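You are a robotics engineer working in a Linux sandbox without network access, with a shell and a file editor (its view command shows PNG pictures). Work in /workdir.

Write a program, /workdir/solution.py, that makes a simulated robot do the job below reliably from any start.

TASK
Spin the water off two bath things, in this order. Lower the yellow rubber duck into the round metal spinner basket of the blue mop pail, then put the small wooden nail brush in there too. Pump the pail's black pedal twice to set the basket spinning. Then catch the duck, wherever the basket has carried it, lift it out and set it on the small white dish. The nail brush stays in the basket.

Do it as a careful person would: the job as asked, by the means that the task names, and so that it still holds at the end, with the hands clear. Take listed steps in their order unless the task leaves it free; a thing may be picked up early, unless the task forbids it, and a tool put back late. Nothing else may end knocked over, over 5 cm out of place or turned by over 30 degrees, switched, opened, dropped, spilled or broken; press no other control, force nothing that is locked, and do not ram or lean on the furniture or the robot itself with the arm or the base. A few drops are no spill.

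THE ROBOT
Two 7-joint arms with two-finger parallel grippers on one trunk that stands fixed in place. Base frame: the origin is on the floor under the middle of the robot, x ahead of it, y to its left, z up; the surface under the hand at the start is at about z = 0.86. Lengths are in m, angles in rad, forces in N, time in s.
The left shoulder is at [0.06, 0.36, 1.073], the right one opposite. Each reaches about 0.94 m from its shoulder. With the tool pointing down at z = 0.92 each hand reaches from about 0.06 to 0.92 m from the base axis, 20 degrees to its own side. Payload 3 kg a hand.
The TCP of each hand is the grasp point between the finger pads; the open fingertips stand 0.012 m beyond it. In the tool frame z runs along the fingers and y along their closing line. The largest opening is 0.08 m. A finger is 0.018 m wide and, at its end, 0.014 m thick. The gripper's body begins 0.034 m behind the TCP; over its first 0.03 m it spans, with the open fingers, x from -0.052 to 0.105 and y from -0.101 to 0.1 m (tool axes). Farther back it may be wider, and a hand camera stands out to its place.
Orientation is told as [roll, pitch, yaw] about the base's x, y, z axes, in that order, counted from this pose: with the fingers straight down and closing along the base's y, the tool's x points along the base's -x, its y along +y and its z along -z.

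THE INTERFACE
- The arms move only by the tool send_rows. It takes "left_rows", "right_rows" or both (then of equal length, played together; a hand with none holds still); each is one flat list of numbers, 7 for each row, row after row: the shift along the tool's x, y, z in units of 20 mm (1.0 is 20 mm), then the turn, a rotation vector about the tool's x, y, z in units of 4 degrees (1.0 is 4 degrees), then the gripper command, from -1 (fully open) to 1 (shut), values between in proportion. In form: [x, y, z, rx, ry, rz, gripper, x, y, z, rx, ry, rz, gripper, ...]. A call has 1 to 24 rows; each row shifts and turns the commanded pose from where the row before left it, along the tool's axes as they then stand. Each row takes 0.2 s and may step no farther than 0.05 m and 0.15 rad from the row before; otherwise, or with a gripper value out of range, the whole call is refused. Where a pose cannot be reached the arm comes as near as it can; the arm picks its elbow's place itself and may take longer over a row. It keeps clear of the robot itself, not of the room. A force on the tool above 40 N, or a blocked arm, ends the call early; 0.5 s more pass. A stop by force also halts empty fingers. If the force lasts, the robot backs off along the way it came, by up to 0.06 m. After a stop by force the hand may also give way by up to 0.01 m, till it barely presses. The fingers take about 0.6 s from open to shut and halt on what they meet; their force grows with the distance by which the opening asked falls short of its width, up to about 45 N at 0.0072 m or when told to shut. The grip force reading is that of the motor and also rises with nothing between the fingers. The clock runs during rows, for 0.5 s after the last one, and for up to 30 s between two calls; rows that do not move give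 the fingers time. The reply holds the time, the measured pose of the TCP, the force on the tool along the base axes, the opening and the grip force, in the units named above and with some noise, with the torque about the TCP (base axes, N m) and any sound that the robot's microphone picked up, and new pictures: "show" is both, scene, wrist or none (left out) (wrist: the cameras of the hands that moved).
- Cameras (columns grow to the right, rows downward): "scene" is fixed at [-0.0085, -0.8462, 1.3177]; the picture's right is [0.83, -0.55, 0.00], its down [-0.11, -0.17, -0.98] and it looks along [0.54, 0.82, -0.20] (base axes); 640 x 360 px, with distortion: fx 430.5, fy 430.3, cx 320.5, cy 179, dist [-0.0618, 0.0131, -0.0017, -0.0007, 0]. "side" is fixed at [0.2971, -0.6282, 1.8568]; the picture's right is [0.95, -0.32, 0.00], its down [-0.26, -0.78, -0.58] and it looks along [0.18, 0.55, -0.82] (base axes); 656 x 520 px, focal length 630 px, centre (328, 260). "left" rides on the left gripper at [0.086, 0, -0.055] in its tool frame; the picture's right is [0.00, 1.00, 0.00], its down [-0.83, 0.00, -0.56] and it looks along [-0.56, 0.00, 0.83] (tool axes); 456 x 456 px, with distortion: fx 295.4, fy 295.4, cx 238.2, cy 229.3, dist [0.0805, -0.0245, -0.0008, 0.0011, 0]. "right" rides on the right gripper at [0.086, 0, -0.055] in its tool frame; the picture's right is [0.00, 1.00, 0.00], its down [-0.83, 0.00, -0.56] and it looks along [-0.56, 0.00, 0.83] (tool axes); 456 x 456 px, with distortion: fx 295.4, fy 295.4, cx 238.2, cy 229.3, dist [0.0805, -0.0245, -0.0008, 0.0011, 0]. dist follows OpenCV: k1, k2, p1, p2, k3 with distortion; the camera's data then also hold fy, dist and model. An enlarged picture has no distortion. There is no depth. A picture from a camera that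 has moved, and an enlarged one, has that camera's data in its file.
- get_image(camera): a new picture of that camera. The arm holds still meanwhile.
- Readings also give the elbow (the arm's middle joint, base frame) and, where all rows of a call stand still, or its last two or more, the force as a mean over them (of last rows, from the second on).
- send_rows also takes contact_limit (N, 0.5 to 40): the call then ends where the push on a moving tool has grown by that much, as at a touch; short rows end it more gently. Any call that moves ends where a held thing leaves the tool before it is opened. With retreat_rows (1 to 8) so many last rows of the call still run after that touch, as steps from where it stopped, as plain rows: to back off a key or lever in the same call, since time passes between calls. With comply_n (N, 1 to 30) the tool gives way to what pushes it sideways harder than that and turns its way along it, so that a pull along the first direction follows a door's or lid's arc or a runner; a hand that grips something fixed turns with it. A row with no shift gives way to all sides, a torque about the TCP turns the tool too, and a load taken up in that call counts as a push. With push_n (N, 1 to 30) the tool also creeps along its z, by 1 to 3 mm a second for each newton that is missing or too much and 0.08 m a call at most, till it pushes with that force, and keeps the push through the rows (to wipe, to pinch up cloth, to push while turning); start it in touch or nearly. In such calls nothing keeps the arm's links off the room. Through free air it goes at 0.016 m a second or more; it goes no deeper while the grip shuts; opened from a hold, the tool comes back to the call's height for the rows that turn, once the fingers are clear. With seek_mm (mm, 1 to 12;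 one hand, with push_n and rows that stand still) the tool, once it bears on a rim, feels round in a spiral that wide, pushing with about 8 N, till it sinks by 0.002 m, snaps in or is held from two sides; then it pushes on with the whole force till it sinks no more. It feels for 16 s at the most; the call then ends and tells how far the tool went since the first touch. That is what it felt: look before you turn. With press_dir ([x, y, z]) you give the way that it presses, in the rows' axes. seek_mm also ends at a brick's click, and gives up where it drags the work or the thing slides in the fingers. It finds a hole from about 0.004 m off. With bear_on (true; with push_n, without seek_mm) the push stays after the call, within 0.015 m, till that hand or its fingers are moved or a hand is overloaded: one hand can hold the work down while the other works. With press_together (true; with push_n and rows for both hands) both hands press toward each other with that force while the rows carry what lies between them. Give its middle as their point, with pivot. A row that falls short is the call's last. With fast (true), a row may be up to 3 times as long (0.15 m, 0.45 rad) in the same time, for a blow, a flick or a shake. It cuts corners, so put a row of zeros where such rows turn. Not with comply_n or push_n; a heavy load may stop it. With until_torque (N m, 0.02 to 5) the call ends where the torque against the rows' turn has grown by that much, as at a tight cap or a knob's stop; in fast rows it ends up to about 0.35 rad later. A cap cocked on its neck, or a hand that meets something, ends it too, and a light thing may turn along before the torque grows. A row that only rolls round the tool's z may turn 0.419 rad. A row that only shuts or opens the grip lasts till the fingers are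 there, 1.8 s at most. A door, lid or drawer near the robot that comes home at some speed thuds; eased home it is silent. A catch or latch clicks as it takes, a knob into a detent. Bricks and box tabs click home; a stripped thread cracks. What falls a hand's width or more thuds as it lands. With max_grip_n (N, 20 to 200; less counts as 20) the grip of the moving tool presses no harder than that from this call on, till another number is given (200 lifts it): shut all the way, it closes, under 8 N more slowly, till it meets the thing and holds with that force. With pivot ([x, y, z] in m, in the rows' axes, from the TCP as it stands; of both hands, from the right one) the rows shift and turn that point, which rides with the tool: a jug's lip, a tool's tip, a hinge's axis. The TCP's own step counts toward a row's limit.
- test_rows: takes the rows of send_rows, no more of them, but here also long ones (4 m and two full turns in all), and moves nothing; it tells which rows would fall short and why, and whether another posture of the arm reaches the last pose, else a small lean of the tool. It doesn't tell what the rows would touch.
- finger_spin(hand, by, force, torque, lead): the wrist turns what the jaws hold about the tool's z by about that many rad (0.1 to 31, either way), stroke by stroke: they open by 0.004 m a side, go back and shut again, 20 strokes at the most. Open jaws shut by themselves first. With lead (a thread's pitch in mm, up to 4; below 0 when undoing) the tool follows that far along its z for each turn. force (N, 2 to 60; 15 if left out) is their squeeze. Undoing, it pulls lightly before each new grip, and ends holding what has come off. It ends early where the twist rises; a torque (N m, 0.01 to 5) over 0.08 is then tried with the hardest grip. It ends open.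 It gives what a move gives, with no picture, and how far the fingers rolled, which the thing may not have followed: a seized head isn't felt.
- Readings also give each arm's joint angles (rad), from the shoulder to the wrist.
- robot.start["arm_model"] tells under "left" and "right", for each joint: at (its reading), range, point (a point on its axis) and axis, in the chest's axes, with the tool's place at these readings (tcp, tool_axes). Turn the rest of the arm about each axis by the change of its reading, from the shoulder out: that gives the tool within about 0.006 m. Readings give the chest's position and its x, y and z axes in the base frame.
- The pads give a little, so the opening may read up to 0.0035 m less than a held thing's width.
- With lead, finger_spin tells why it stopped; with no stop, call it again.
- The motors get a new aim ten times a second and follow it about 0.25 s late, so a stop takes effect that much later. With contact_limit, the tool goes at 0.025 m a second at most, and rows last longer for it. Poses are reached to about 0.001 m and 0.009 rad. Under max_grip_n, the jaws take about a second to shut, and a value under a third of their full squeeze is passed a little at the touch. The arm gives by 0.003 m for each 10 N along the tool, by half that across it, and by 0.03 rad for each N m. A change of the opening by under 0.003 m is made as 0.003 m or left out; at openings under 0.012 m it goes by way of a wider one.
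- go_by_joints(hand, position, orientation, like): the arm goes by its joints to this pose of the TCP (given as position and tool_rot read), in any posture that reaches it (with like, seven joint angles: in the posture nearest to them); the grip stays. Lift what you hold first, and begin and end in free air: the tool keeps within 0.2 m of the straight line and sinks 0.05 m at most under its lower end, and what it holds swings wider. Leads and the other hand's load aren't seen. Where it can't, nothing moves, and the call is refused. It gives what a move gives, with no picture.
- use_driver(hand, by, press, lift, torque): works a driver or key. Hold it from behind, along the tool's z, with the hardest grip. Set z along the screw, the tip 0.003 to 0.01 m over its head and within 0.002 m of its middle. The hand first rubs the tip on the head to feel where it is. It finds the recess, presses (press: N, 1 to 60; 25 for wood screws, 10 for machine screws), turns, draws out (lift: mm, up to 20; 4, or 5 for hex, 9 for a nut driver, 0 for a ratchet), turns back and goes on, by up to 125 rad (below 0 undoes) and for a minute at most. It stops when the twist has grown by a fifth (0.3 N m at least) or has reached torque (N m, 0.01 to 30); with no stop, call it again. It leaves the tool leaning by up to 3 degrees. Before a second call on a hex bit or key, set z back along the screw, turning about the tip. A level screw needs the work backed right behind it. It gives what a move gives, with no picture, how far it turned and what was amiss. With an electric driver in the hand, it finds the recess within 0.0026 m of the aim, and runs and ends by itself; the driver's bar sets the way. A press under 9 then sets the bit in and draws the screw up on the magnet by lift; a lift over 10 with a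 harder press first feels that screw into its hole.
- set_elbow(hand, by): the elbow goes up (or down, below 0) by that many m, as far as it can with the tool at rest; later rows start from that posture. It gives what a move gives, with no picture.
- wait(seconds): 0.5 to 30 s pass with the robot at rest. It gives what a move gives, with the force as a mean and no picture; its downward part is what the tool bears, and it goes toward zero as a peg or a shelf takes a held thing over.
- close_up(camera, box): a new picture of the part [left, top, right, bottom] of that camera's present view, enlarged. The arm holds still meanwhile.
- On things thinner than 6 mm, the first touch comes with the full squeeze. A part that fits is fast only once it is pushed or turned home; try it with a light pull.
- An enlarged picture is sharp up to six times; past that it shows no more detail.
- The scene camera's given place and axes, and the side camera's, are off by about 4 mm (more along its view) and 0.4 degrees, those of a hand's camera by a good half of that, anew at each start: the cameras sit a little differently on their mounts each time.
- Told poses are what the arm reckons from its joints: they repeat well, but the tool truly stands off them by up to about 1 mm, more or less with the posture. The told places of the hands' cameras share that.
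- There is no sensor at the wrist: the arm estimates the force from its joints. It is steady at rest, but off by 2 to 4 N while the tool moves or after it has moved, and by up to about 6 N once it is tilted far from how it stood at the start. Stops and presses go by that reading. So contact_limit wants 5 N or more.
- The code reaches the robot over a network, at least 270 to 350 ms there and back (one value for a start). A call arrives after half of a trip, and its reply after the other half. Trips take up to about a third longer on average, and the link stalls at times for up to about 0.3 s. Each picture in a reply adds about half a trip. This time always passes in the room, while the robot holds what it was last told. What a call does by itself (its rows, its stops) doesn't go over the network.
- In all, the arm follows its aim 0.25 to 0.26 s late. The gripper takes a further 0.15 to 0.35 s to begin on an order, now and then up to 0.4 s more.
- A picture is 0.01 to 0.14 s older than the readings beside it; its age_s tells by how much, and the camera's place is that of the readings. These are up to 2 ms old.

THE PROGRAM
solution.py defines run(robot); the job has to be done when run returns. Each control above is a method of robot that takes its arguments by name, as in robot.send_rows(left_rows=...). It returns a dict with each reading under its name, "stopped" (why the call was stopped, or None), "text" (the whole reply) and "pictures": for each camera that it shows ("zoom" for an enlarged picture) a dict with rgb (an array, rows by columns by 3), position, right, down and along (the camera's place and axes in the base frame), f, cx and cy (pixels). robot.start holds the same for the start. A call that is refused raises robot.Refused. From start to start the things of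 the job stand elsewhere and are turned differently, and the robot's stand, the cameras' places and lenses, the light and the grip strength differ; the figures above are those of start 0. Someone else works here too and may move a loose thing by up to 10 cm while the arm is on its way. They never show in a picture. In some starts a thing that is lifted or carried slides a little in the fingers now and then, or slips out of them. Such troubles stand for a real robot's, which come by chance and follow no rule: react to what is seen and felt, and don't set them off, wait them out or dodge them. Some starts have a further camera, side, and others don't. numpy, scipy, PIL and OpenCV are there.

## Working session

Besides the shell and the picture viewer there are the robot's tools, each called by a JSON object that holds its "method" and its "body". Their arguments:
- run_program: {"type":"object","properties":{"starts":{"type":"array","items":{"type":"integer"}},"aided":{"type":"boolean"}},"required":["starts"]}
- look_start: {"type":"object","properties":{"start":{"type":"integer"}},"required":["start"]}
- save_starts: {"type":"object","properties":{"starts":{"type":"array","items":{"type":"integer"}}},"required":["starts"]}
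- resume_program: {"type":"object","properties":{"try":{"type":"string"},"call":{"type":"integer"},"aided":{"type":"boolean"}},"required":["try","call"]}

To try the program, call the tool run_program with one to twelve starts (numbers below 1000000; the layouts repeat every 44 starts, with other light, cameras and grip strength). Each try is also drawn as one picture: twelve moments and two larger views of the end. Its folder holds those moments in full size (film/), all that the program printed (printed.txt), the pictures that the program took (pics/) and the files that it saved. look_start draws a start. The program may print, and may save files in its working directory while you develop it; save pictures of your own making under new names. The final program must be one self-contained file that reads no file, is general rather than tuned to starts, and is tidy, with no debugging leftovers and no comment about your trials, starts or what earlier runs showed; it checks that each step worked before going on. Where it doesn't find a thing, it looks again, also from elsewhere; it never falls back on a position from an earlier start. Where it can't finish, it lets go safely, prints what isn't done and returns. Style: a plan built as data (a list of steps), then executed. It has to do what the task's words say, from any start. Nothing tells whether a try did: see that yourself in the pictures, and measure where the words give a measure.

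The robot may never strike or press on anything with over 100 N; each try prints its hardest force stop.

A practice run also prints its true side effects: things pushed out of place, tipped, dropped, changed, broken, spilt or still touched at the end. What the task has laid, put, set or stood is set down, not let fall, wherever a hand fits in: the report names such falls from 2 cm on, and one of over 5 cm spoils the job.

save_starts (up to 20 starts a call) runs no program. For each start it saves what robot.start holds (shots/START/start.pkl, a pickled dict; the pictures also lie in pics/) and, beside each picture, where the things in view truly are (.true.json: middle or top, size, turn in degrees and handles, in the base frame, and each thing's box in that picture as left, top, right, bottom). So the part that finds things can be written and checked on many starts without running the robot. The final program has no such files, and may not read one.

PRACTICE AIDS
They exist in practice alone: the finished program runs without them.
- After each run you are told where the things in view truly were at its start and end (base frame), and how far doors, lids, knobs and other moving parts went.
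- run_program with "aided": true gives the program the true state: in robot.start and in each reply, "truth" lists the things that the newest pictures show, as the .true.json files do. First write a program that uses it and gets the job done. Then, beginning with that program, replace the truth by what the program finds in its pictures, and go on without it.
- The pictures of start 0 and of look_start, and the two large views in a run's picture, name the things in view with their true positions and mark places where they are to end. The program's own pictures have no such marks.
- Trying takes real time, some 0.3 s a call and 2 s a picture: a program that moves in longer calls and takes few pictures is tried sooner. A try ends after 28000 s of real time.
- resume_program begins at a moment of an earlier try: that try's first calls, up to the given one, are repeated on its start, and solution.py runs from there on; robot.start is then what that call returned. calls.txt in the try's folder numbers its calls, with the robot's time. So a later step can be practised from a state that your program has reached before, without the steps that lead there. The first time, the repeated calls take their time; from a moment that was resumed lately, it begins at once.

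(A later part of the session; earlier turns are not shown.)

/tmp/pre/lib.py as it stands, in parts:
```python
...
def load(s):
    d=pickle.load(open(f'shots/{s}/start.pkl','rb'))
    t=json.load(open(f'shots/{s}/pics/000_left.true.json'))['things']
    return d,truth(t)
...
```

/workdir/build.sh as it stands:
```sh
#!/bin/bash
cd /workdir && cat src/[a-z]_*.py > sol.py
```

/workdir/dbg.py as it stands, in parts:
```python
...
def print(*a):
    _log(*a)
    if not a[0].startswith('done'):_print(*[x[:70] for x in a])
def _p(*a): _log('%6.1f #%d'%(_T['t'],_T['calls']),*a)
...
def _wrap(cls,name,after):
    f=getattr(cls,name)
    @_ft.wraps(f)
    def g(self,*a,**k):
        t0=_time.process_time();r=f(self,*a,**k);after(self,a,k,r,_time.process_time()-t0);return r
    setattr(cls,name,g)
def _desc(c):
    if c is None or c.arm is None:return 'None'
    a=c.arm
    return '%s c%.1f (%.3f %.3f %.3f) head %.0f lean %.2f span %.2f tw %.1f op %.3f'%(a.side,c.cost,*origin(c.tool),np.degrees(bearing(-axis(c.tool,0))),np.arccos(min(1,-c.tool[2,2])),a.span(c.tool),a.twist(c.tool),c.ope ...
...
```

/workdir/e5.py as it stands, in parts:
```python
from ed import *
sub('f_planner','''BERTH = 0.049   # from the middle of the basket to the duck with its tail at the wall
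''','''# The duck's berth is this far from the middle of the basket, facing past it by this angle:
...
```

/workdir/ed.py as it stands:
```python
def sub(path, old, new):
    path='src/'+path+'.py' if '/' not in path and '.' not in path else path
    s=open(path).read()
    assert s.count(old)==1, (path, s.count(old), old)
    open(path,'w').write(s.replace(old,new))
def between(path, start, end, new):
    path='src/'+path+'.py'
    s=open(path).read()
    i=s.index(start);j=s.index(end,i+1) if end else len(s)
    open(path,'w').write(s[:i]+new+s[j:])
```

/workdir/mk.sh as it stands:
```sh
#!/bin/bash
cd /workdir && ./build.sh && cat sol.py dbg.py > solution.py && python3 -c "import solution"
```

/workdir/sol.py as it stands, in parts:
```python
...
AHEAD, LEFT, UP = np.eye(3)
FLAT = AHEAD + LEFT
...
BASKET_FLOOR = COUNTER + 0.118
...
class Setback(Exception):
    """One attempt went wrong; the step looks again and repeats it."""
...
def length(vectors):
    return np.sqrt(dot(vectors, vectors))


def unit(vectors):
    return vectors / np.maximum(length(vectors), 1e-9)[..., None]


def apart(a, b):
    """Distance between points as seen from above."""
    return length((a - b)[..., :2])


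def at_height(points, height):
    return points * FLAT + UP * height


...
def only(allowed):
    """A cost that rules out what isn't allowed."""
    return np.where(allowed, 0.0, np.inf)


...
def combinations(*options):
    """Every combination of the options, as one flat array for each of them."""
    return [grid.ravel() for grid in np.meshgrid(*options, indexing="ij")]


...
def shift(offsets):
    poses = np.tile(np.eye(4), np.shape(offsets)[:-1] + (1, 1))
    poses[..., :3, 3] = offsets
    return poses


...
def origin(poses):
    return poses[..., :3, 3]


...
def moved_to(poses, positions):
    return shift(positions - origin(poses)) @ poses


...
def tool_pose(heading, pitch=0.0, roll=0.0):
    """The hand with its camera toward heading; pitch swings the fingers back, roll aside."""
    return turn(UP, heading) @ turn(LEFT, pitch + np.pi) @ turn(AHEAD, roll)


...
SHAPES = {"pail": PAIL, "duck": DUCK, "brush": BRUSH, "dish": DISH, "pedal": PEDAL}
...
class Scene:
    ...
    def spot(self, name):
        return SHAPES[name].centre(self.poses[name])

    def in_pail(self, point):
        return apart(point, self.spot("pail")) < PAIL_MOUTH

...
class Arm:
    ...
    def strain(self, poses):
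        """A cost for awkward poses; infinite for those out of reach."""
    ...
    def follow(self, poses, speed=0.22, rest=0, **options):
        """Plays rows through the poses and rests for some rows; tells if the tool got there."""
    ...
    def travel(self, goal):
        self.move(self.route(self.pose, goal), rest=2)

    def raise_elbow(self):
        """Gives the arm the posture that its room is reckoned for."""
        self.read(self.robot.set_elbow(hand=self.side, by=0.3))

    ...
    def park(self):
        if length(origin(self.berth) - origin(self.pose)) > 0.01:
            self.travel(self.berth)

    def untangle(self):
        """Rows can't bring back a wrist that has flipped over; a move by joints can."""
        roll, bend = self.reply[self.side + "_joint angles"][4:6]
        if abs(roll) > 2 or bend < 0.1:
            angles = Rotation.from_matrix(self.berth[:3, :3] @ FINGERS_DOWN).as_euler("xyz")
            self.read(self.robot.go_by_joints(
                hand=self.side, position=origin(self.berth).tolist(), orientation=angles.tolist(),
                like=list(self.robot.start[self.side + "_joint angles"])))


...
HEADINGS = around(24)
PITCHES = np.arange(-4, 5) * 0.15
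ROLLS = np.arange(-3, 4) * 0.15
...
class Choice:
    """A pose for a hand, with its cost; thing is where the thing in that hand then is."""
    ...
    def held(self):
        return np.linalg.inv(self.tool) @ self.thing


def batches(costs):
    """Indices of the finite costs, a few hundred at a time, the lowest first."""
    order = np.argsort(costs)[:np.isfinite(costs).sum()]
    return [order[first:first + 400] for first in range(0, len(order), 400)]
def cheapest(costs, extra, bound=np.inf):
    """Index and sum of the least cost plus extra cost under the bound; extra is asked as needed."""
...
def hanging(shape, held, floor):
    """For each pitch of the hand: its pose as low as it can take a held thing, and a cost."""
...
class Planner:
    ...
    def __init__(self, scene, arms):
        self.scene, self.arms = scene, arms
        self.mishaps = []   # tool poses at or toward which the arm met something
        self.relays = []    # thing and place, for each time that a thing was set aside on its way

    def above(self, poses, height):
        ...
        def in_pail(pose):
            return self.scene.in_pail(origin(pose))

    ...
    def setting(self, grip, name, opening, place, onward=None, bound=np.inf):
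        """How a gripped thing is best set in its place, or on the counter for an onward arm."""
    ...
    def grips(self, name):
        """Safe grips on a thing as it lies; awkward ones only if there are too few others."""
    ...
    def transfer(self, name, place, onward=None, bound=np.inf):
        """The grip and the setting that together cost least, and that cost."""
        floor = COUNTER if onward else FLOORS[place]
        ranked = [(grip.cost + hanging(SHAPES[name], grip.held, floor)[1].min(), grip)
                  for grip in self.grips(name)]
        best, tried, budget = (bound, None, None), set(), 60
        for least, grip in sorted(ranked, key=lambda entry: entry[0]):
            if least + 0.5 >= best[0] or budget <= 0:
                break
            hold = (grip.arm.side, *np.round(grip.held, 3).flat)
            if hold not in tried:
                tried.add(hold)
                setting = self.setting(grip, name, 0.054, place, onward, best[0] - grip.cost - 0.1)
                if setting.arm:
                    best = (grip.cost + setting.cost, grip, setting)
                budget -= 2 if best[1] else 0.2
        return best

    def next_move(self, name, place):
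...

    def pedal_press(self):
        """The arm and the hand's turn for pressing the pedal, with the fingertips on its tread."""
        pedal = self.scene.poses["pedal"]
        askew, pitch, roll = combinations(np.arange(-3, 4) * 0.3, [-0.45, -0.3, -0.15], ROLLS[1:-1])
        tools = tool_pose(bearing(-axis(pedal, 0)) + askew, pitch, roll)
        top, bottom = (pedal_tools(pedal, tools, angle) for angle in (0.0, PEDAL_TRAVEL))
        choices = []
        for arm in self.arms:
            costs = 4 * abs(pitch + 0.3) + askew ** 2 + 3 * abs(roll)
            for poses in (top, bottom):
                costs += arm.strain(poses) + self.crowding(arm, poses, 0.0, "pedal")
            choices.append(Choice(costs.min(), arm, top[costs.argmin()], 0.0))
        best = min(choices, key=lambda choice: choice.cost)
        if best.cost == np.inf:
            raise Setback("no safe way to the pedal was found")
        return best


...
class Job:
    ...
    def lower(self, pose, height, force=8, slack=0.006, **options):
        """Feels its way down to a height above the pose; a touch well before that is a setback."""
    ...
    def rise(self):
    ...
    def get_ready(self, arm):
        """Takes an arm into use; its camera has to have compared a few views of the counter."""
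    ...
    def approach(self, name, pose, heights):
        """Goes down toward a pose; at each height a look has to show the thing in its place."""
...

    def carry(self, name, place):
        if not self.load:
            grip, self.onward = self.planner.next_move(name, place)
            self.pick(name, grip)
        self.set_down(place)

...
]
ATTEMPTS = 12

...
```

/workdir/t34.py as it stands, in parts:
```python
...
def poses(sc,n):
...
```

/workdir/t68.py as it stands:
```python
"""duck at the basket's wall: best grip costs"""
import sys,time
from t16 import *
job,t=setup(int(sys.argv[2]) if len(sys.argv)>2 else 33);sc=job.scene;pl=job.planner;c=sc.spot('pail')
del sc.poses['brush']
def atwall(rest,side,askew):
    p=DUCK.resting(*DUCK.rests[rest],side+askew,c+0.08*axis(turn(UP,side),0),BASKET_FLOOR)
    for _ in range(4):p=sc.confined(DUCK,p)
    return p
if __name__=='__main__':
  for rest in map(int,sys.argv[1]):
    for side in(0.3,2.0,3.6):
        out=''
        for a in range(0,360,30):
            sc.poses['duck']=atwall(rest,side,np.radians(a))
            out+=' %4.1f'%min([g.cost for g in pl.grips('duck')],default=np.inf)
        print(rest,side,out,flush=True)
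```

```bash
cd /workdir && cat > /tmp/e.py <<'E'
import sys;sys.path.insert(0,'/workdir')
from ed import *
sub('f_planner','''        self.relays = []    # thing and place, for each time that a thing was set aside on its way
''','''        self.misfits = []   # grips in which a thing turned out not to go into its place
        self.relays = []    # thing and place, for each time that a thing was set aside on its way
''')
sub('f_planner','''        ranked = [(grip.cost + hanging(SHAPES[name], grip.held, floor)[1].min(), grip)
                  for grip in self.grips(name)]
''','''        ranked = []
        for grip in self.grips(name):
            grip.cost += 0 if onward else 12 * sum(map(grip.resembles, self.misfits))
            ranked.append((grip.cost + hanging(SHAPES[name], grip.held, floor)[1].min(), grip))
''')
sub('f_planner','''        return np.linalg.inv(self.tool) @ self.thing

''','''        return np.linalg.inv(self.tool) @ self.thing

    def resembles(self, other):
        return self.arm is other.arm and length(origin(self.held) - origin(other.held)) < 0.015

''')
sub('f_planner','''    def pedal_press(self):
''','''    def nudge(self, name):
        """Where shut fingers fit between a thing and the basket's wall, and their way inward."""
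        pail = at_height(self.scene.spot("pail"), BASKET_FLOOR)
        outward = unit((self.scene.spot(name) - pail) * FLAT)
        heading, pitch, roll, spoke, height = combinations(
            HEADINGS, PITCHES, ROLLS, [0.066, 0.072, 0.078, 0.084], [0.054, 0.06, 0.066, 0.072])
        spots = pail + np.outer(spoke, outward) + np.outer(height, UP)
        tools = moved_to(tool_pose(heading, pitch, roll), spots)
        ends = shift(np.outer(0.03 - spoke, outward)) @ tools
        costs = only(spoke > apart(self.scene.spot(name), pail) + 0.015) + 100 * (height - 0.054)
        plan = (np.inf, None, None, None)
        for arm in self.arms:
            def crowding(some, _, arm=arm):
                return (self.crowding(arm, tools[some], 0.0)
                        + self.crowding(arm, ends[some], 0.0, name))

            best, cost = cheapest(costs + arm.strain(tools) + arm.strain(ends), crowding, plan[0])
            plan = plan if best is None else (cost, arm, tools[best], ends[best])
        return plan

    def pedal_press(self):
''')
sub('g_job','''            if setting.arm:
                self.onward = onward
''','''            if setting.arm:
                if onward and not self.onward:
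                    self.planner.misfits.append(grip)
                self.onward = onward
''')
E
python3 /tmp/e.py; ./build.sh; cat > t69.py <<'E'
from t68 import *
for rest in map(int,sys.argv[1]):
    for side in(0.3,3.6):
        out=''
        for a in range(0,360,30):
            sc.poses['duck']=atwall(rest,side,np.radians(a));t0=time.time()
            cost,arm,tool,end=pl.nudge('duck')
            out+=' |%d %4.1f'%(a,cost)+('' if arm is None else ' r%.0f z%.0f l%.1f'%(1e3*apart(origin(tool),c),1e3*(origin(tool)[2]-BASKET_FLOOR),np.arccos(-tool[2,2])))
        print(rest,side,out,'%.1fs'%(time.time()-t0),flush=True)
E
(python3 t69.py 1 > /tmp/a.txt & python3 t69.py 3 > /tmp/b.txt; wait); cat /tmp/a.txt /tmp/b.txt
```

```text
1 0.3  |0  6.8 r78 z72 l0.4 |30  4.9 r66 z72 l0.3 |60  4.1 r66 z72 l0.3 |90  4.8 r72 z72 l0.3 |120  6.7 r78 z72 l0.4 |150  7.6 r78 z72 l0.4 |180  7.9 r72 z72 l0.4 |210  7.8 r78 z72 l0.4 |240  9.1 r84 z72 l0.4 |270  9.1 r84 z72 l0.4 |300  9.6 r84 z72 l0.4 |330 20.3 r84 z72 l0.4 1.0s
1 3.6  |0  6.0 r78 z72 l0.4 |30  5.5 r72 z72 l0.4 |60  4.9 r66 z72 l0.3 |90  5.2 r72 z72 l0.4 |120  6.9 r78 z72 l0.5 |150  7.4 r78 z72 l0.4 |180  7.8 r78 z72 l0.4 |210  8.7 r78 z72 l0.6 |240 20.9 r84 z72 l0.4 |270 40.8 r84 z72 l0.6 |300  9.7 r84 z72 l0.6 |330  8.8 r84 z72 l0.6 1.1s
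3 0.3  |0  6.8 r72 z72 l0.4 |30  4.9 r72 z72 l0.3 |60  4.7 r72 z72 l0.3 |90  5.4 r78 z72 l0.4 |120  8.2 r84 z72 l0.4 |150  8.6 r78 z72 l0.4 |180  8.4 r78 z72 l0.4 |210  6.9 r78 z72 l0.4 |240  6.9 r78 z72 l0.4 |270  6.9 r78 z72 l0.4 |300  7.8 r84 z72 l0.4 |330  9.5 r78 z72 l0.6 1.8s
3 3.6  |0  5.7 r78 z72 l0.4 |30  5.4 r72 z72 l0.4 |60  5.7 r72 z72 l0.4 |90  6.6 r78 z72 l0.4 |120 18.8 r84 z72 l0.5 |150  7.7 r78 z72 l0.4 |180  7.3 r78 z72 l0.4 |210  7.7 r78 z72 l0.4 |240  7.8 r78 z72 l0.5 |270  8.3 r78 z72 l0.6 |300  8.6 r84 z72 l0.6 |330  7.2 r78 z72 l0.4 2.2s
```

```bash
cd /workdir && cat > /tmp/e.py <<'E'
import sys;sys.path.insert(0,'/workdir')
from ed import *
between('f_planner','    def nudge(self, name):','    def pedal_press(self):','''    def wedged(self, name):
        """Whether a toppled duck lies so near the basket's wall that there is no good grip."""
        spot = self.scene.spot(name)
        if name != "duck" or self.scene.poses[name][2, 2] > 0.3 or not self.scene.in_pail(spot):
            return False
        off_centre = apart(spot, self.scene.spot("pail")) > 0.03
        return off_centre and all(grip.cost > 7 for grip in self.grips(name))

    def nudge(self, name):
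        """Where shut fingers fit between a thing and the basket's wall, and where they push to."""
        pail = at_height(self.scene.spot("pail"), BASKET_FLOOR)
        outward = unit((self.scene.spot(name) - pail) * FLAT)
        heading, pitch, roll, spoke, height = combinations(
            HEADINGS, PITCHES, ROLLS, [0.066, 0.072, 0.078, 0.084], [0.06, 0.066, 0.072])
        spots = pail + np.outer(spoke, outward) + np.outer(height, UP)
        tools = moved_to(tool_pose(heading, pitch, roll), spots)
        ends = moved_to(tools, pail + 0.03 * outward + 0.063 * UP)
        costs = only(spoke > apart(self.scene.spot(name), pail) + 0.015) + 200 * height
        least, plan = np.inf, None
        for arm in self.arms:
            def crowding(some, _):
                return (self.crowding(arm, tools[some], 0.0)
                        + self.crowding(arm, ends[some], 0.0, name))

            best, least = cheapest(costs + arm.strain(tools) + arm.strain(ends), crowding, least)
            plan = plan if best is None else (arm, tools[best], ends[best])
        if plan is None:
            raise Setback(f"the fingers find no room behind the {name}")
        return plan

''')
sub('g_job','''    def carry(self, name, place):
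        if not self.load:
''','''    def draw_in(self, name):
        """Pushes a thing from the basket's wall toward its middle."""
        arm, start, end = self.planner.nudge(name)
        self.get_ready(arm)
        self.arm.opening = 0.0
        self.approach(name, start, [self.HOVER])
        self.lower(start, 0.0)
        self.arm.follow([end], contact_limit=8)
        self.rise()

    def carry(self, name, place):
        if not self.load and self.planner.wedged(name):
            self.draw_in(name)
            return
        if not self.load:
''')
sub('g_job','ATTEMPTS = 12','ATTEMPTS = 16')
E
python3 /tmp/e.py; cat >> dbg.py <<'E'
_wrap(Planner,'nudge',lambda s,a,k,r,dt:_p('NUDGE',_desc(Choice(0,r[0],r[1])),'r %.3f'%apart(origin(r[1]),s.scene.spot('pail'))))
E
./mk.sh; awk '$2>470 && $2<480' runs/044_start114/calls.txt
```

```text
110 473.0 s send_rows
111 475.2 s send_rows
```

{"method": "resume_program", "body": {"try": "044_start114", "call": 111, "aided": true}}

```text
start 114: the program ran to its end; ended at 943 s after 112 calls; force stops 0; side effects: none; picture: runs/046_start114/film.png
truly, at the start (base frame, m): rubber duck middle [0.753, 0.26, 0.898], turned 44.0 degrees; mop spinner basket top [0.68, -0.05, 0.978], turned 1.0 degrees; nail brush middle [0.59, 0.163, 0.877], turned -59.0 degrees; mop pail pedal middle [0.68, -0.267, 0.956], turned to -0.0 degrees (shut 0.0, open 42.0); tablet dish middle [0.74, 0.509, 0.867], turned 107.0 degrees; mop spinner basket middle [0.68, -0.05, 1.001], turned to 1.3 degrees (shut 0.0, open 360.0)
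truly, at the end (base frame, m): rubber duck middle [0.659, -0.106, 1.012], turned 168.0 degrees; mop spinner basket top [0.679, -0.05, 0.978], turned -27.0 degrees; nail brush middle [0.69, 0.022, 0.995], turned 169.0 degrees; mop pail pedal middle [0.682, -0.267, 0.956], turned to -0.0 degrees (shut 0.0, open 42.0); tablet dish middle [0.74, 0.509, 0.867], turned 107.0 degrees; foot file middle [0.23, -1.004, 1.088], turned 180.0 degrees
truly, parts that move: mop pail pedal turns from 0 (shut) to 42 (open) degrees: -0 at the start, -0 to 40.6 on the way, -0 at the end; mop spinner basket turns from 0 (shut) to 360 (open) degrees: 1.3 at the start, 0.7 to 4154.1 on the way, 4154.1 at the end; toothbrush button slides from 0 (shut) to 4 (open) mm: -0 at the start, -0 to -0 on the way, -0 at the end; brush washer switch slides from 0 (shut) to 14 (open) mm: 0 at the start, 0 to 0 on the way, 0 at the end; steriliser start button slides from 0 (shut) to 4 (open) mm: -0 at the start, -0 to -0 on the way, -0 at the end; steriliser lid turns from 0 (shut) to 100 (open) degrees: -0 at the start, -0 to -0 on the way, -0 at the end; charger contact bridge turns from 0 (shut) to 115 (open) degrees: 115 at the start, 115 to 115 on the way, 115 at the end; nail polish drawer slides from 0 (shut) to 370 (open) mm: 0 at the start, 0 to 0 on the way, 0 at the end
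set the duck on the dish: the hand met something on its way down; tryi
set the duck on the dish: the left arm fell short; trying again
set the duck on the dish: the duck is no longer where it was; trying a
set the duck on the dish: the left arm fell short; trying again
set the duck on the dish: the duck is no longer where it was; trying a
set the duck on the dish: the left arm fell short; trying again
set the duck on the dish: the left arm fell short; trying again
set the duck on the dish: the left arm fell short; trying again
set the duck on the dish: the left arm fell short; trying again
set the duck on the dish: the left arm fell short; trying again
set the duck on the dish: the left arm fell short; trying again
set the duck on the dish: the left arm fell short; trying again
set the duck on the dish: the left arm fell short; trying again
set the duck on the dish: the left arm fell short; trying again
set the duck on the dish: the left arm fell short; trying again
set the duck on the dish: the left arm fell short; trying again
stopped: too many attempts went wrong
not done: set the duck on the dish
not done: leave the brush in the basket
```

```bash
cd /workdir; sed -n '/done: put the brush/,$p' runs/046_start114/log.txt | grep -v "search\|mount\| look \|NOTE pail\|haul\| pedal \|NOTE brush" | cut -c1-215 | head -60
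```

```text
done: put the brush into the basket
 542.5 #15 NOTE duck (0.667 0.036 1.022) yaw 7 up -0.46 ERR 3.8 -5.9 -5.3 yaw -9 tilt 93 score 0.00 edge 0 0.142
 568.9 #17   swivel -52 left [0.368, -0.935, -0.679, 2.159, -0.538, 1.759, 0.595] [-0.9, -0.9, 1.9]
 574.1 #18 PRESS right c1.9 (0.680 -0.302 0.984) head 55 lean 0.33 span 0.54 tw 0.4 op 0.000
 585.1 #21   TEXT right hand out of reach, approached as far as the arm can: row 1
 591.5 #22  lower to 0.070 left -0.0002
 595.2 #23  lower to 0.010 left -0.0002
 597.1 #24   off right [ 0.1 -3.3  8.8] 0.014 span 0.528 tw 0.50 [0.14, 0.391, -0.113, 1.96, 0.55, 0.808, -1.339] [-4.3, -8.5, 18.2]
 598.7 #25   off right [-0.6  4.1 -8.8] 0.014 span 0.541 tw 0.40 [0.168, 0.281, -0.131, 1.918, 0.442, 0.941, -1.21] [-1.6, -4.0, 0.0]
 600.6 #26   off right [ 0.8 -1.1 10.2] 0.014 span 0.528 tw 0.50 [0.129, 0.389, -0.098, 1.958, 0.538, 0.805, -1.333] [-3.5, -4.4, 19.1]
 602.4 #27   off right [  0.1   1.9 -10.8] 0.012 span 0.541 tw 0.40 [0.148, 0.284, -0.117, 1.915, 0.445, 0.941, -1.211] [1.2, -1.2, -0.3]
 624.0 #34 NOTE duck (0.764 -0.026 1.022) yaw -76 up -0.46 ERR -3.8 -4.4 -5.3 yaw -9 tilt 93 score 0.12 edge 0 0.139
 624.0 #34 NOTE duck (0.764 -0.026 1.022) yaw -76 up -0.46 ERR -4.1 -4.2 -5.3 yaw -9 tilt 93 score 0.10 edge 0 0.139
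 624.0 #34 NUDGE right c0.0 (0.754 -0.028 1.050) head 15 lean 0.30 span 0.64 tw -1.0 op 0.080 r 0.078
 637.4 #36   TEXT right hand out of reach, approached as far as the arm can: row 1
 641.3 #37  lower to 0.070 left 0.0001
 641.3 #37  track 0.33 duck (0.764 -0.026 1.022) yaw -77 up -0.46 ERR -4.3 -3.8 -5.3 yaw -10 tilt 93
 645.2 #38   STOP stopped in row 3 (right hand): the force on the tool changed by as much as was asked; the commanded pose now l
 645.2 #38   off right [-1.2 -0.3 12.4] 0.005 span 0.643 tw -1.02 [0.585, 0.56, -0.166, 1.391, 0.031, 0.904, 0.178] [1.2, -3.3, 0.3]
set the duck on the dish: the hand met something on its way down; trying again
 656.9 #41 NOTE duck (0.652 -0.143 1.012) yaw 168 up 0.00 ERR 0.6 -0.1 0.0 yaw 0 tilt 90 score 0.43 edge 0 0.140
 656.9 #41   transfer ('duck', 'dish') [] inf None > None
 656.9 #41   transfer ('duck', 'dish') ['left'] 12.5 left c5.3 (0.646 -0.085 1.019) head -87 lean 0.42 span 0.68 tw -0.3 op 0.064 > left c7.2 (0.660 0.615 0.920) head -30 lean 0.60 span 0.65 tw 0.1 op 0.054
 656.9 #41   transfer ('duck', 'dish') [] 0.2 left c0.0 (0.668 0.609 0.917) head 26 lean 0.00 span 0.57 tw 0.9 op 0.071 > left c0.1 (0.726 0.508 0.921) head -15 lean 0.00 span 0.60 tw 0.3 op 0.054
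 656.9 #41   transfer ('duck', 'dish') ['right'] 9.8 right c4.1 (0.646 -0.084 1.019) head 108 lean 0.63 span 0.69 tw 0.5 op 0.077 > right c5.7 (0.679 -0.470 0.919) head 45 lean 0.66 span 0.49 tw 1.4 op 0.054
 656.9 #41   transfer ('duck', 'dish') [] 2.8 None > None
 656.9 #41 MOVE ('duck', 'dish') left c5.3 (0.646 -0.085 1.019) head -87 lean 0.42 span 0.68 tw -0.3 op 0.064 aside left held [-0.053  0.01   0.022] 4.2s
 678.8 #45   TEXT left hand out of reach, approached as far as the arm can: row 2 (row 2: joint 1 at its end (1 is at the shoulder); short by 0.004 m and 0.0 rad)
 678.8 #45   off left [-19.7  38.    2.2] 0.083 span 0.705 tw -0.29 [2.857, -0.977, -1.618, 1.143, -0.653, 1.567, -0.576] [-0.3, -0.2, 2.0]
 678.8 #45   swivel -72 left [2.857, -0.977, -1.618, 1.143, -0.653, 1.567, -0.576] [-0.3, -0.2, 2.0]
set the duck on the dish: the left arm fell short; trying again
 680.4 #46   TEXT left hand out of reach, approached as far as the arm can: row 1 (row 1: joint 1 at its end (1 is at the shoulder); short by 0.002 m and 0.087 rad)
 680.4 #46   off left [-36.   18.3   3.1] 1.920 span 0.703 tw -2.02 [2.854, -0.979, -1.614, 1.147, -0.661, 1.564, -0.606] [-0.6, 0.1, 1.7]
 680.4 #46   swivel -72 left [2.854, -0.979, -1.614, 1.147, -0.661, 1.564, -0.606] [-0.6, 0.1, 1.7]
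 681.7 #47   TEXT left hand out of reach, approached as far as the arm can: row 1 (row 1: joint 1 at its end (1 is at the shoulder); short by 0.001 m and 0.087 rad)
 681.7 #47   off left [-5.  12.3  3. ] 1.300 span 0.698 tw 1.13 [2.854, -0.97, -1.62, 1.148, -0.663, 1.562, -0.579] [-0.7, -1.6, 1.2]
 681.7 #47   swivel -71 left [2.854, -0.97, -1.62, 1.148, -0.663, 1.562, -0.579] [-0.7, -1.6, 1.2]
 681.7 #47 NOTE duck (0.653 -0.138 1.022) yaw 167 up -0.46 ERR 1.7 0.9 -7.3 yaw -1 tilt 90 score 0.06 edge 0 0.137
 681.7 #47 NUDGE right c0.0 (0.653 -0.132 1.050) head 75 lean 0.45 span 0.64 tw -0.0 op 0.080 r 0.084
 694.5 #49   swivel -70 left [0.651, -1.11, -0.735, 2.112, -0.693, 1.925, 0.777] [-1.3, 0.3, 3.0]
 702.4 #52   TEXT right hand out of reach, approached as far as the arm can: row 1
 706.2 #53  lower to 0.070 left 0.0002
 706.2 #53  track 0.06 duck (0.653 -0.138 1.022) yaw 168 up -0.46 ERR 1.2 0.8 -7.3 yaw -0 tilt 90
set the duck on the dish: the duck is no longer where it was; trying again
 720.5 #57 NOTE duck (0.652 -0.143 1.012) yaw 168 up 0.00 ERR 0.5 0.2 0.0 yaw 0 tilt 90 score 0.43 edge 0 0.140
 720.5 #57   transfer ('duck', 'dish') [] inf None > None
 720.5 #57   transfer ('duck', 'dish') ['left'] 12.5 left c5.3 (0.646 -0.085 1.019) head -87 lean 0.42 span 0.68 tw -0.3 op 0.064 > left c7.2 (0.660 0.615 0.920) head -30 lean 0.60 span 0.65 tw 0.1 op 0.054
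 720.5 #57   transfer ('duck', 'dish') [] 0.2 left c0.0 (0.668 0.609 0.917) head 26 lean 0.00 span 0.57 tw 0.9 op 0.071 > left c0.1 (0.726 0.508 0.921) head -15 lean 0.00 span 0.60 tw 0.3 op 0.054
 720.5 #57   transfer ('duck', 'dish') ['right'] 9.8 right c4.2 (0.646 -0.084 1.019) head 108 lean 0.63 span 0.69 tw 0.5 op 0.077 > right c5.7 (0.679 -0.470 0.919) head 45 lean 0.66 span 0.49 tw 1.4 op 0.054
 720.5 #57   transfer ('duck', 'dish') [] 2.8 None > None
 720.5 #57 MOVE ('duck', 'dish') left c5.3 (0.646 -0.085 1.019) head -87 lean 0.42 span 0.68 tw -0.3 op 0.064 aside left held [-0.053  0.01   0.022] 4.0s
 740.9 #61   TEXT left hand out of reach, approached as far as the arm can: row 2 (row 2: joint 1 at its end (1 is at the shoulder); short by 0.005 m and 0.017 rad)
 740.9 #61   off left [-17.3  39.9   4.7] 0.086 span 0.705 tw -0.29 [2.862, -0.984, -1.611, 1.126, -0.665, 1.583, -0.576] [-1.6, 0.1, 0.8]
 740.9 #61   swivel -72 left [2.862, -0.984, -1.611, 1.126, -0.665, 1.583, -0.576] [-1.6, 0.1, 0.8]
set the duck on the dish: the left arm fell short; trying again
 742.5 #62   TEXT left hand out of reach, approached as far as the arm can: row 1 (row 1: joint 1 at its end (1 is at the shoulder); short by 0.002 m and 0.087 rad)
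 742.5 #62   off left [-34.4  21.1   4.5] 1.931 span 0.703 tw -2.02 [2.855, -0.983, -1.607, 1.136, -0.672, 1.578, -0.593] [-0.9, 0.4, 1.9]
 742.5 #62   swivel -72 left [2.855, -0.983, -1.607, 1.136, -0.672, 1.578, -0.593] [-0.9, 0.4, 1.9]
 744.0 #63   TEXT left hand out of reach, approached as far as the arm can: row 1 (row 1: joint 1 at its end (1 is at the shoulder); short by 0.002 m and 0.087 rad)
 744.0 #63   off left [-3.2 14.8  4.5] 1.289 span 0.698 tw 1.13 [2.854, -0.976, -1.613, 1.14, -0.672, 1.573, -0.569] [-1.4, 1.0, 2.3]
```

```bash
cd /workdir && for f in runs/04[24]*/log.txt; do echo -n "$(echo $f | cut -c6-17) "; grep -h " swivel" $f | awk '{printf "%s%s ", substr($5,1,1), $4}' | cut -c1-150; echo; done | grep -v '^$'; grep -l "at its end" runs/0[34]*/log.txt; grep -h "swivel" runs/046_start114/log.txt | head -8 | cut -c1-120; python3 - <<'E'
import pickle
d=pickle.load(open('shots/0/start.pkl','rb'));print(d['arm_model']['left']['range'])
E
```

```text
042_start17/ r51 l-33 l-33 l-34 l-51 
042_start21/ r22 r21 r21 r21 l-42 
042_start29/ r52 l-46 l-45 
042_start35/ r40 l-40 r46 
042_start86/ l-25 l-25 l-26 l-32 l-32 r-27 r-28 
042_start9/l l-41 l19 l18 l29 r25 r38 r38 r24 r23 r23 r35 
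044_start112 r42 r57 
044_start113 l-45 r54 r60 r-24 r-24 r-20 r-20 r-19 
044_start114 l-35 
044_start115 r47 r46 r22 r23 l-42 
044_start116 l-38 r30 r31 r31 l-51 r-49 r-31 r-33 r-32 r-32 r43 r66 r69 l-35 
044_start117 r52 l-25 l-23 l-36 
044_start118 l-18 l-36 l-37 r-18 r-19 r-30 r36 r54 
044_start119 
044_start120 l-18 l-29 l-44 l-44 l-26 l-27 l-37 r19 
044_start121 l-35 r18 r18 l-21 l-20 l-19 
044_start122 r36 r65 l-39 r54 r72 r19 r21 r26 r22 r25 r22 r47 r42 
044_start148 l38 l-37 l-41 l-41 l-83 
runs/035_start24/log.txt
runs/036_start1/log.txt
runs/037_start1/log.txt
runs/040_start1/log.txt
runs/046_start114/log.txt
 481.1 #2   swivel 35 right [0.079, -0.771, -0.555, 2.168, -0.379, 1.663, 0.414] [-1.1, -0.5, 0.3]
 507.6 #8   swivel -43 left [0.213, -0.843, -0.62, 2.169, -0.452, 1.705, 0.501] [-1.3, 0.5, 1.5]
 568.9 #17   swivel -52 left [0.368, -0.935, -0.679, 2.159, -0.538, 1.759, 0.595] [-0.9, -0.9, 1.9]
 678.8 #45   swivel -72 left [2.857, -0.977, -1.618, 1.143, -0.653, 1.567, -0.576] [-0.3, -0.2, 2.0]
 680.4 #46   swivel -72 left [2.854, -0.979, -1.614, 1.147, -0.661, 1.564, -0.606] [-0.6, 0.1, 1.7]
 681.7 #47   swivel -71 left [2.854, -0.97, -1.62, 1.148, -0.663, 1.562, -0.579] [-0.7, -1.6, 1.2]
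 694.5 #49   swivel -70 left [0.651, -1.11, -0.735, 2.112, -0.693, 1.925, 0.777] [-1.3, 0.3, 3.0]
 740.9 #61   swivel -72 left [2.862, -0.984, -1.611, 1.126, -0.665, 1.583, -0.576] [-1.6, 0.1, 0.8]
[[-2.86234, 2.86234], [-1.72788, 1.72788], [-2.86234, 2.86234], [0.10472, 3.03687], [-2.86234, 2.86234], [-0.57596, 3.12414], [-3.64774, 2.07694]]
```

```bash
cd /workdir && grep -h -A4 "swivel -83" runs/044_start148/log.txt | cut -c1-150; grep -h -B3 -A8 "swivel 72" runs/044_start122/log.txt | grep -v "search\|mount" | cut -c1-150;  grep -h "swivel" runs/04[24]*/log.txt | awk '{print $6,$8,$4}' | tr -d '[,' | awk '{if ($1>1.8||$1<-1.8||$2>1.2||$2<-1.2) print}' | head
```

```text
 538.8 #130   swivel -83 left [-2.316, 1.269, 2.419, 2.101, -0.799, 2.053, 0.909] [-0.6, -0.9, -0.3]
done: take the hands away
 538.8 #130 END cpu 104 spin None
 353.8 #76 NOTE pail (0.678 -0.150 0.859) yaw -0 up 1.00 score 0.67 edge -1 0.147
 353.8 #76 NOTE pedal (0.678 -0.151 0.860) yaw -90 up 1.00 score 0.49 edge -1 0.147
 353.8 #76 PRESS right c1.9 (0.679 -0.402 0.984) head 73 lean 0.33 span 0.57 tw 0.8 op 0.000
 357.6 #77   swivel 72 right [1.977, -0.977, -1.456, 1.372, -0.665, 1.723, -0.934] [2.7, 0.7, 0.0]
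 360.0 #78   TEXT right hand out of reach, approached as far as the arm can: row 1
 366.5 #79   swivel 19 right [2.281, -0.4, -2.342, 1.724, 0.042, 1.218, -1.395] [2.3, 1.2, 1.1]
 366.5 #79  lower to 0.070 left -0.0004
 366.5 #79  track 0.52 pedal (0.679 -0.152 0.860) yaw -90 up 1.00
 370.2 #80   swivel 21 right [2.306, -0.466, -2.361, 1.801, 0.0, 1.091, -1.395] [1.7, 1.6, -0.3]
 370.2 #80  lower to 0.010 left 0.0001
 372.0 #81   off right [ 0.1 -2.3  6.7] 0.007 span 0.556 tw 0.87 [2.311, -0.597, -2.361, 1.857, -0.105, 0.939, -1.356] [-4.8, -3.5, 16.4]
 372.0 #81   swivel 26 right [2.311, -0.597, -2.361, 1.857, -0.105, 0.939, -1.356] [-4.8, -3.5, 16.4]
0.496 -1.3 -33
0.923 -1.799 -33
0.74 -1.602 -34
-1.944 2.11 -49
-1.923 2.398 -31
-1.915 2.405 -33
-1.934 2.419 -32
-1.925 2.402 -32
-1.876 2.126 43
-1.864 1.965 66
```

```bash
cd /workdir && cat > /tmp/e.py <<'E'
import sys;sys.path.insert(0,'/workdir')
from ed import *
sub('e_arm','''            self.travel(self.berth)

''','''            self.travel(self.berth)
            self.untangle()
            self.raise_elbow()

''')
sub('e_arm','''        """Rows can't bring back a wrist that has flipped over; a move by joints can."""
        roll, bend = self.reply[self.side + "_joint angles"][4:6]
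        if abs(roll) > 2 or bend < 0.1:
''','''        """Rows can't bring back a shoulder or wrist that has flipped; a move by joints can."""
        swing, _, swivel, _, roll, bend, _ = self.reply[self.side + "_joint angles"]
        if abs(swing) > 2.6 or max(abs(swivel), abs(roll)) > 2 or bend < 0.1:
''')
sub('g_job','''        self.lower(start, 0.0)
''','''        self.lower(start, 0.0, force=5, slack=0.016)
''')
E
python3 /tmp/e.py; cat >> dbg.py <<'E'
_wrap(Arm,'raise_elbow',lambda s,a,k,r,dt:_p('  elbow',s.side,s.reply[s.side+'_joint angles'],s.reply[s.side+'_elbow']))
E
./mk.sh
```

```text
(no output)
```

{"method": "resume_program", "body": {"try": "044_start114", "call": 111, "aided": true}}

```text
start 114: the program ran to its end; ended at 962 s after 124 calls; force stops 0; side effects: none; picture: runs/047_start114/film.png
truly, at the start (base frame, m): rubber duck middle [0.753, 0.26, 0.898], turned 44.0 degrees; mop spinner basket top [0.68, -0.05, 0.978], turned 1.0 degrees; nail brush middle [0.59, 0.163, 0.877], turned -59.0 degrees; mop pail pedal middle [0.68, -0.267, 0.956], turned to -0.0 degrees (shut 0.0, open 42.0); tablet dish middle [0.74, 0.509, 0.867], turned 107.0 degrees; mop spinner basket middle [0.68, -0.05, 1.001], turned to 1.3 degrees (shut 0.0, open 360.0)
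truly, at the end (base frame, m): rubber duck middle [0.739, 0.506, 0.902], turned -121.0 degrees; mop spinner basket top [0.679, -0.05, 0.978], turned 147.0 degrees; nail brush middle [0.661, -0.121, 0.995], turned -17.0 degrees; mop pail pedal middle [0.681, -0.267, 0.956], turned to -0.0 degrees (shut 0.0, open 42.0); tablet dish middle [0.74, 0.509, 0.867], turned 107.0 degrees; foot file middle [0.23, -1.004, 1.088], turned 180.0 degrees
truly, parts that move: mop pail pedal turns from 0 (shut) to 42 (open) degrees: -0 at the start, -0 to 40 on the way, -0 at the end; mop spinner basket turns from 0 (shut) to 360 (open) degrees: 1.3 at the start, 1.3 to 4154.1 on the way, 4154.1 at the end; brush washer switch slides from 0 (shut) to 14 (open) mm: 0 at the start, 0 to 0 on the way, 0 at the end; toothbrush button slides from 0 (shut) to 4 (open) mm: -0 at the start, -0 to -0 on the way, -0 at the end; steriliser start button slides from 0 (shut) to 4 (open) mm: -0 at the start, -0 to -0 on the way, -0 at the end; steriliser lid turns from 0 (shut) to 100 (open) degrees: -0 at the start, -0 to -0 on the way, -0 at the end; mop spinner basket turns from 0 (shut) to 360 (open) degrees: 4154.1 at the start, 4154.1 to 8427.6 on the way, 8427 at the end; nail lamp button slides from 0 (shut) to 4 (open) mm: -0 at the start, -0 to -0 on the way, -0 at the end
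set the duck on the dish: the hand met something on its way down; tryi
set the duck on the dish: the hand met something on its way down; tryi
set the duck on the dish: the hand met something on its way down; tryi
set the duck on the dish: the duck slipped out of the fingers; trying
```

```bash
cd /workdir; grep "elbow\|swivel" runs/047_start114/log.txt | cut -c1-130 | head -14; sed -n '/done: pump/,$p' runs/047_start114/log.txt | grep -v "search\|mount\| look \|NOTE pail\|haul\| pedal \|NOTE brush\|elbow\|transfer\|swivel\|TEXT\|STOP\|^set" | cut -c1-165 | head -60
```

```text
 481.1 #2   swivel 36 right [0.082, -0.775, -0.559, 2.168, -0.377, 1.66, 0.415] [-0.7, -0.6, 0.2]
 482.8 #3   elbow right [-0.365, -0.644, -0.29, 2.185, -0.169, 1.583, 0.187] [-0.0671, -0.3369, 1.3731]
 509.6 #9   swivel -43 left [0.218, -0.836, -0.621, 2.161, -0.452, 1.7, 0.496] [-0.8, 0.2, 1.9]
 511.7 #10   elbow left [-0.665, -0.611, -0.082, 2.19, -0.049, 1.559, 0.052] [-0.034, 0.295, 1.3789]
 539.4 #16   elbow right [-0.705, -0.611, -0.056, 2.196, -0.03, 1.552, 0.033] [-0.0291, -0.29, 1.379]
 575.2 #21   elbow left [-0.515, -0.627, -0.194, 2.204, -0.11, 1.559, 0.117] [-0.052, 0.3151, 1.3759]
 589.7 #25   elbow right [-0.405, 0.239, 0.419, 1.491, 0.234, 1.475, -2.162] [0.2088, -0.388, 1.362]
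 649.1 #40   elbow right [-0.113, 0.401, 0.703, 1.501, -0.077, 0.827, -2.951] [0.2459, -0.328, 1.3389]
 656.9 #42   swivel 21 right [-0.061, 0.546, 0.646, 1.637, -0.171, 0.557, -2.922] [0.1, -4.5, 1.7]
 658.6 #43   swivel 21 right [-0.094, 0.511, 0.663, 1.693, -0.157, 0.532, -2.936] [2.4, -5.1, 2.6]
 683.1 #49   elbow right [-0.853, -0.623, 0.045, 2.204, 0.028, 1.553, -0.031] [-0.0141, -0.2689, 1.378]
 697.5 #53   elbow left [0.606, 0.67, 0.134, 0.843, -0.553, 1.649, -3.215] [0.2681, 0.203, 1.27]
 726.8 #61   elbow left [0.792, 0.651, -0.201, 0.895, -0.389, 1.593, -0.159] [0.251, 0.1891, 1.2751]
 756.6 #68   elbow left [0.618, 0.67, 0.117, 0.848, -0.555, 1.632, -2.595] [0.2669, 0.2009, 1.27]
 624.7 #37 NOTE duck (0.734 0.019 1.022) yaw -41 up -0.46 ERR -1.5 -6.6 -5.3 yaw -10 tilt 93 score 0.14 edge 0 0.139
 624.7 #37 NUDGE right c0.0 (0.727 0.011 1.050) head -165 lean 0.54 span 0.60 tw 2.5 op 0.080 r 0.078
 653.0 #41  lower to 0.070 left 0.0003
 653.0 #41  track 0.18 duck (0.732 0.021 1.022) yaw -39 up -0.46 ERR -3.2 -5.4 -5.3 yaw -8 tilt 93
 656.9 #42   off right [ 0.6 -0.9 11.7] 0.007 span 0.601 tw 2.46 [-0.061, 0.546, 0.646, 1.637, -0.171, 0.557, -2.922] [0.1, -4.5, 1.7]
 656.9 #42  lower to 0.000 left 0.0117
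 658.6 #43   off right [21.7 28.8 21.5] 0.011 span 0.559 tw 2.55 [-0.094, 0.511, 0.663, 1.693, -0.157, 0.532, -2.936] [2.4, -5.1, 2.6]
 666.0 #46 NOTE duck (0.717 0.019 1.022) yaw -27 up -0.46 ERR -0.4 -2.9 0.7 yaw 4 tilt 117 score 0.36 edge 0 0.139
 666.0 #46 MOVE ('duck', 'dish') left c4.7 (0.689 0.002 1.031) head 138 lean 0.47 span 0.67 tw -2.4 op 0.057 aside left held [ 0.011 -0.024  0.02 ] 2.7s
 702.2 #54  lower to 0.070 left 0.0005
 702.2 #54  track 0.38 duck (0.718 0.020 1.022) yaw -31 up -0.46 ERR -0.9 -1.0 0.7 yaw 0 tilt 117
 706.0 #55   off left [-1.3 -3.1 10.2] 0.007 span 0.668 tw -2.38 [0.541, 0.672, 0.15, 1.194, -0.555, 1.424, -3.136] [-0.9, -2.3, -3.1]
 707.9 #56   off left [1.1 0.8 3.1] 0.005 span 0.705 tw -2.45 [0.597, 0.663, 0.152, 0.852, -0.569, 1.646, -3.215] [1.3, -0.4, 2.2]
 717.3 #59 NOTE duck (0.717 0.020 1.022) yaw -29 up -0.46 ERR 0.8 -2.0 0.7 yaw 2 tilt 117 score 0.31 edge 0 0.139
 717.3 #59 MOVE ('duck', 'dish') left c5.0 (0.689 0.005 1.031) head -44 lean 0.54 span 0.69 tw 0.6 op 0.057 aside left held [-0.012  0.025  0.019] 2.5s
 731.4 #62  lower to 0.070 left -0.0004
 731.4 #62  track 0.40 duck (0.717 0.019 1.022) yaw -28 up -0.46 ERR 1.1 -3.4 0.7 yaw 3 tilt 117
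 734.8 #63   off left [-1.1 -3.5 28. ] 0.004 span 0.692 tw 0.65 [0.784, 0.803, -0.239, 0.944, -0.326, 1.618, -0.22] [-0.6, -2.1, 3.1]
 745.4 #66 NOTE duck (0.714 0.020 1.022) yaw -26 up -0.46 ERR -0.4 -3.1 0.7 yaw 4 tilt 117 score 0.38 edge 0 0.139
 745.4 #66 MOVE ('duck', 'dish') left c6.8 (0.692 -0.001 1.034) head 169 lean 0.47 span 0.67 tw -1.7 op 0.057 aside left held [ 0.016 -0.016  0.024] 2.9s
 761.1 #69  lower to 0.070 left 0.0002
 761.1 #69  track 0.37 duck (0.713 0.019 1.022) yaw -26 up -0.46 ERR -1.9 -3.5 0.7 yaw 4 tilt 117
 765.1 #70   off left [-0.5 -2.5  9.9] 0.008 span 0.668 tw -1.75 [0.595, 0.661, 0.07, 1.204, -0.527, 1.386, -2.519] [0.2, -2.1, 2.2]
 775.6 #73 NOTE duck (0.721 0.018 1.022) yaw -33 up -0.46 ERR 0.4 -1.8 0.7 yaw 1 tilt 117 score 0.33 edge 0 0.139
 775.6 #73 NUDGE right c0.0 (0.720 0.017 1.044) head 60 lean 0.30 span 0.64 tw -0.1 op 0.080 r 0.078
 788.1 #75   off left [ 1.8  0.9 -2.7] 0.008 span 0.471 tw 0.79 [-0.18, -0.677, -0.412, 2.183, -0.25, 1.595, 0.267] [-0.8, 0.2, 0.8]
 800.0 #79  lower to 0.070 left 0.0002
 800.0 #79  track 0.28 duck (0.721 0.020 1.022) yaw -31 up -0.46 ERR 0.9 -1.1 0.7 yaw 3 tilt 117
 804.3 #80   off right [0.4 0.3 6. ] 0.012 span 0.640 tw -0.13 [0.253, 0.571, 0.309, 1.421, -0.017, 0.908, -0.55] [0.7, -3.6, 1.8]
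 804.3 #80  lower to 0.000 left 0.0060
 816.9 #84 NOTE duck (0.686 -0.026 1.012) yaw -50 up 0.00 ERR 1.0 -1.0 0.0 yaw -1 tilt 90 score 0.39 edge 0 0.139
 816.9 #84 MOVE ('duck', 'dish') left c4.2 (0.661 -0.029 1.036) head -65 lean 0.15 span 0.68 tw 0.3 op 0.071 aside left held [-0.012  0.024  0.023] 4.0s
 848.5 #91  lower to 0.070 left -0.0009
 848.5 #91  track 0.35 duck (0.685 -0.027 1.012) yaw -49 up 0.00 ERR 0.4 -2.1 0.0 yaw -0 tilt 90
 852.5 #92  lower to 0.000 left 0.0001
 856.0 #93  fingers (0.0,) 0.0376 15.9
 858.0 #94  in hand 0.13 duck (0.687 -0.028 1.036) yaw -53 up 0.01 ERR 5.9 -3.7 0.8 yaw 11 tilt 94 held [-0.0125  0.0232  0.0227]
 858.0 #94  setting left c21.4 (0.720 0.303 0.919) head -105 lean 0.15 span 0.57 tw -0.8 op 0.054 aside left thing [-0.001 -0.22   0.035]
 860.6 #95   off left [ -17.2 -296.   225.6] 0.979 span 0.543 tw -1.00 [0.494, 0.604, 0.187, 0.918, -0.185, 1.571, -0.485] [-0.3, -0.5, 0.4]
 863.0 #96  fingers (0.07,) 0.0707 0.0
 877.1 #100 NOTE duck (0.732 -0.050 0.978) yaw -161 up 1.00 ERR -0.8 -1.6 -0.5 yaw -3 tilt 0 score 0.33 edge 0 0.139
 877.1 #100 MOVE ('duck', 'dish') left c0.9 (0.716 -0.056 1.035) head -11 lean 0.15 span 0.68 tw 1.2 op 0.073 aside None held [-0.006  0.009  0.059] 1.1s
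 889.8 #103  lower to 0.070 left 0.0001
 889.8 #103  track 0.32 duck (0.732 -0.048 0.978) yaw -159 up 1.00 ERR -0.8 -0.1 -0.5 yaw -1 tilt 0
 893.9 #104  lower to 0.000 left 0.0002
 897.4 #105  fingers (0.0,) 0.0418 15.7
 899.4 #106  in hand 0.37 duck (0.729 -0.049 1.003) yaw -161 up 1.00 ERR 0.5 0.8 -0.6 yaw 0 tilt 0 held [-0.0052  0.009   0.059 ]
 899.4 #106  setting left c0.4 (0.733 0.494 0.922) head 30 lean 0.15 span 0.57 tw 1.2 op 0.058 aside None thing [-0.    -0.     0.004]
 916.0 #109  in hand 0.58 duck (0.741 0.509 0.909) yaw -121 up 1.00 ERR -0.5 1.0 0.1 yaw -1 tilt 0 held [-0.0049  0.0094  0.059 ]
 916.0 #109  track 0.54 dish (0.741 0.509 0.860) yaw 0 up 1.00 ERR 1.4 -0.3
 916.0 #109  setting left c0.4 (0.734 0.494 0.922) head 30 lean 0.15 span 0.57 tw 1.2 op 0.058 aside None thing [-0.001  0.     0.004]
 921.0 #112  lower to 0.020 left -0.0004
 921.0 #112  track 0.47 dish (0.742 0.509 0.860) yaw -1 up 1.00 ERR 1.8 0.1
 923.7 #113  lower to -0.001 left 0.0023
 925.9 #114  fingers (0.0578,) 0.0578 0.0
 936.9 #118 NOTE duck (0.740 0.507 0.864) yaw -121 up 1.00 ERR 0.7 0.6 -0.5 yaw 0 tilt 0 score 0.62 edge 0 0.139
done: set the duck on the dish
done: leave the brush in the basket
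done: take the hands away
 962.0 #124 END cpu 83 spin 8427.0
```

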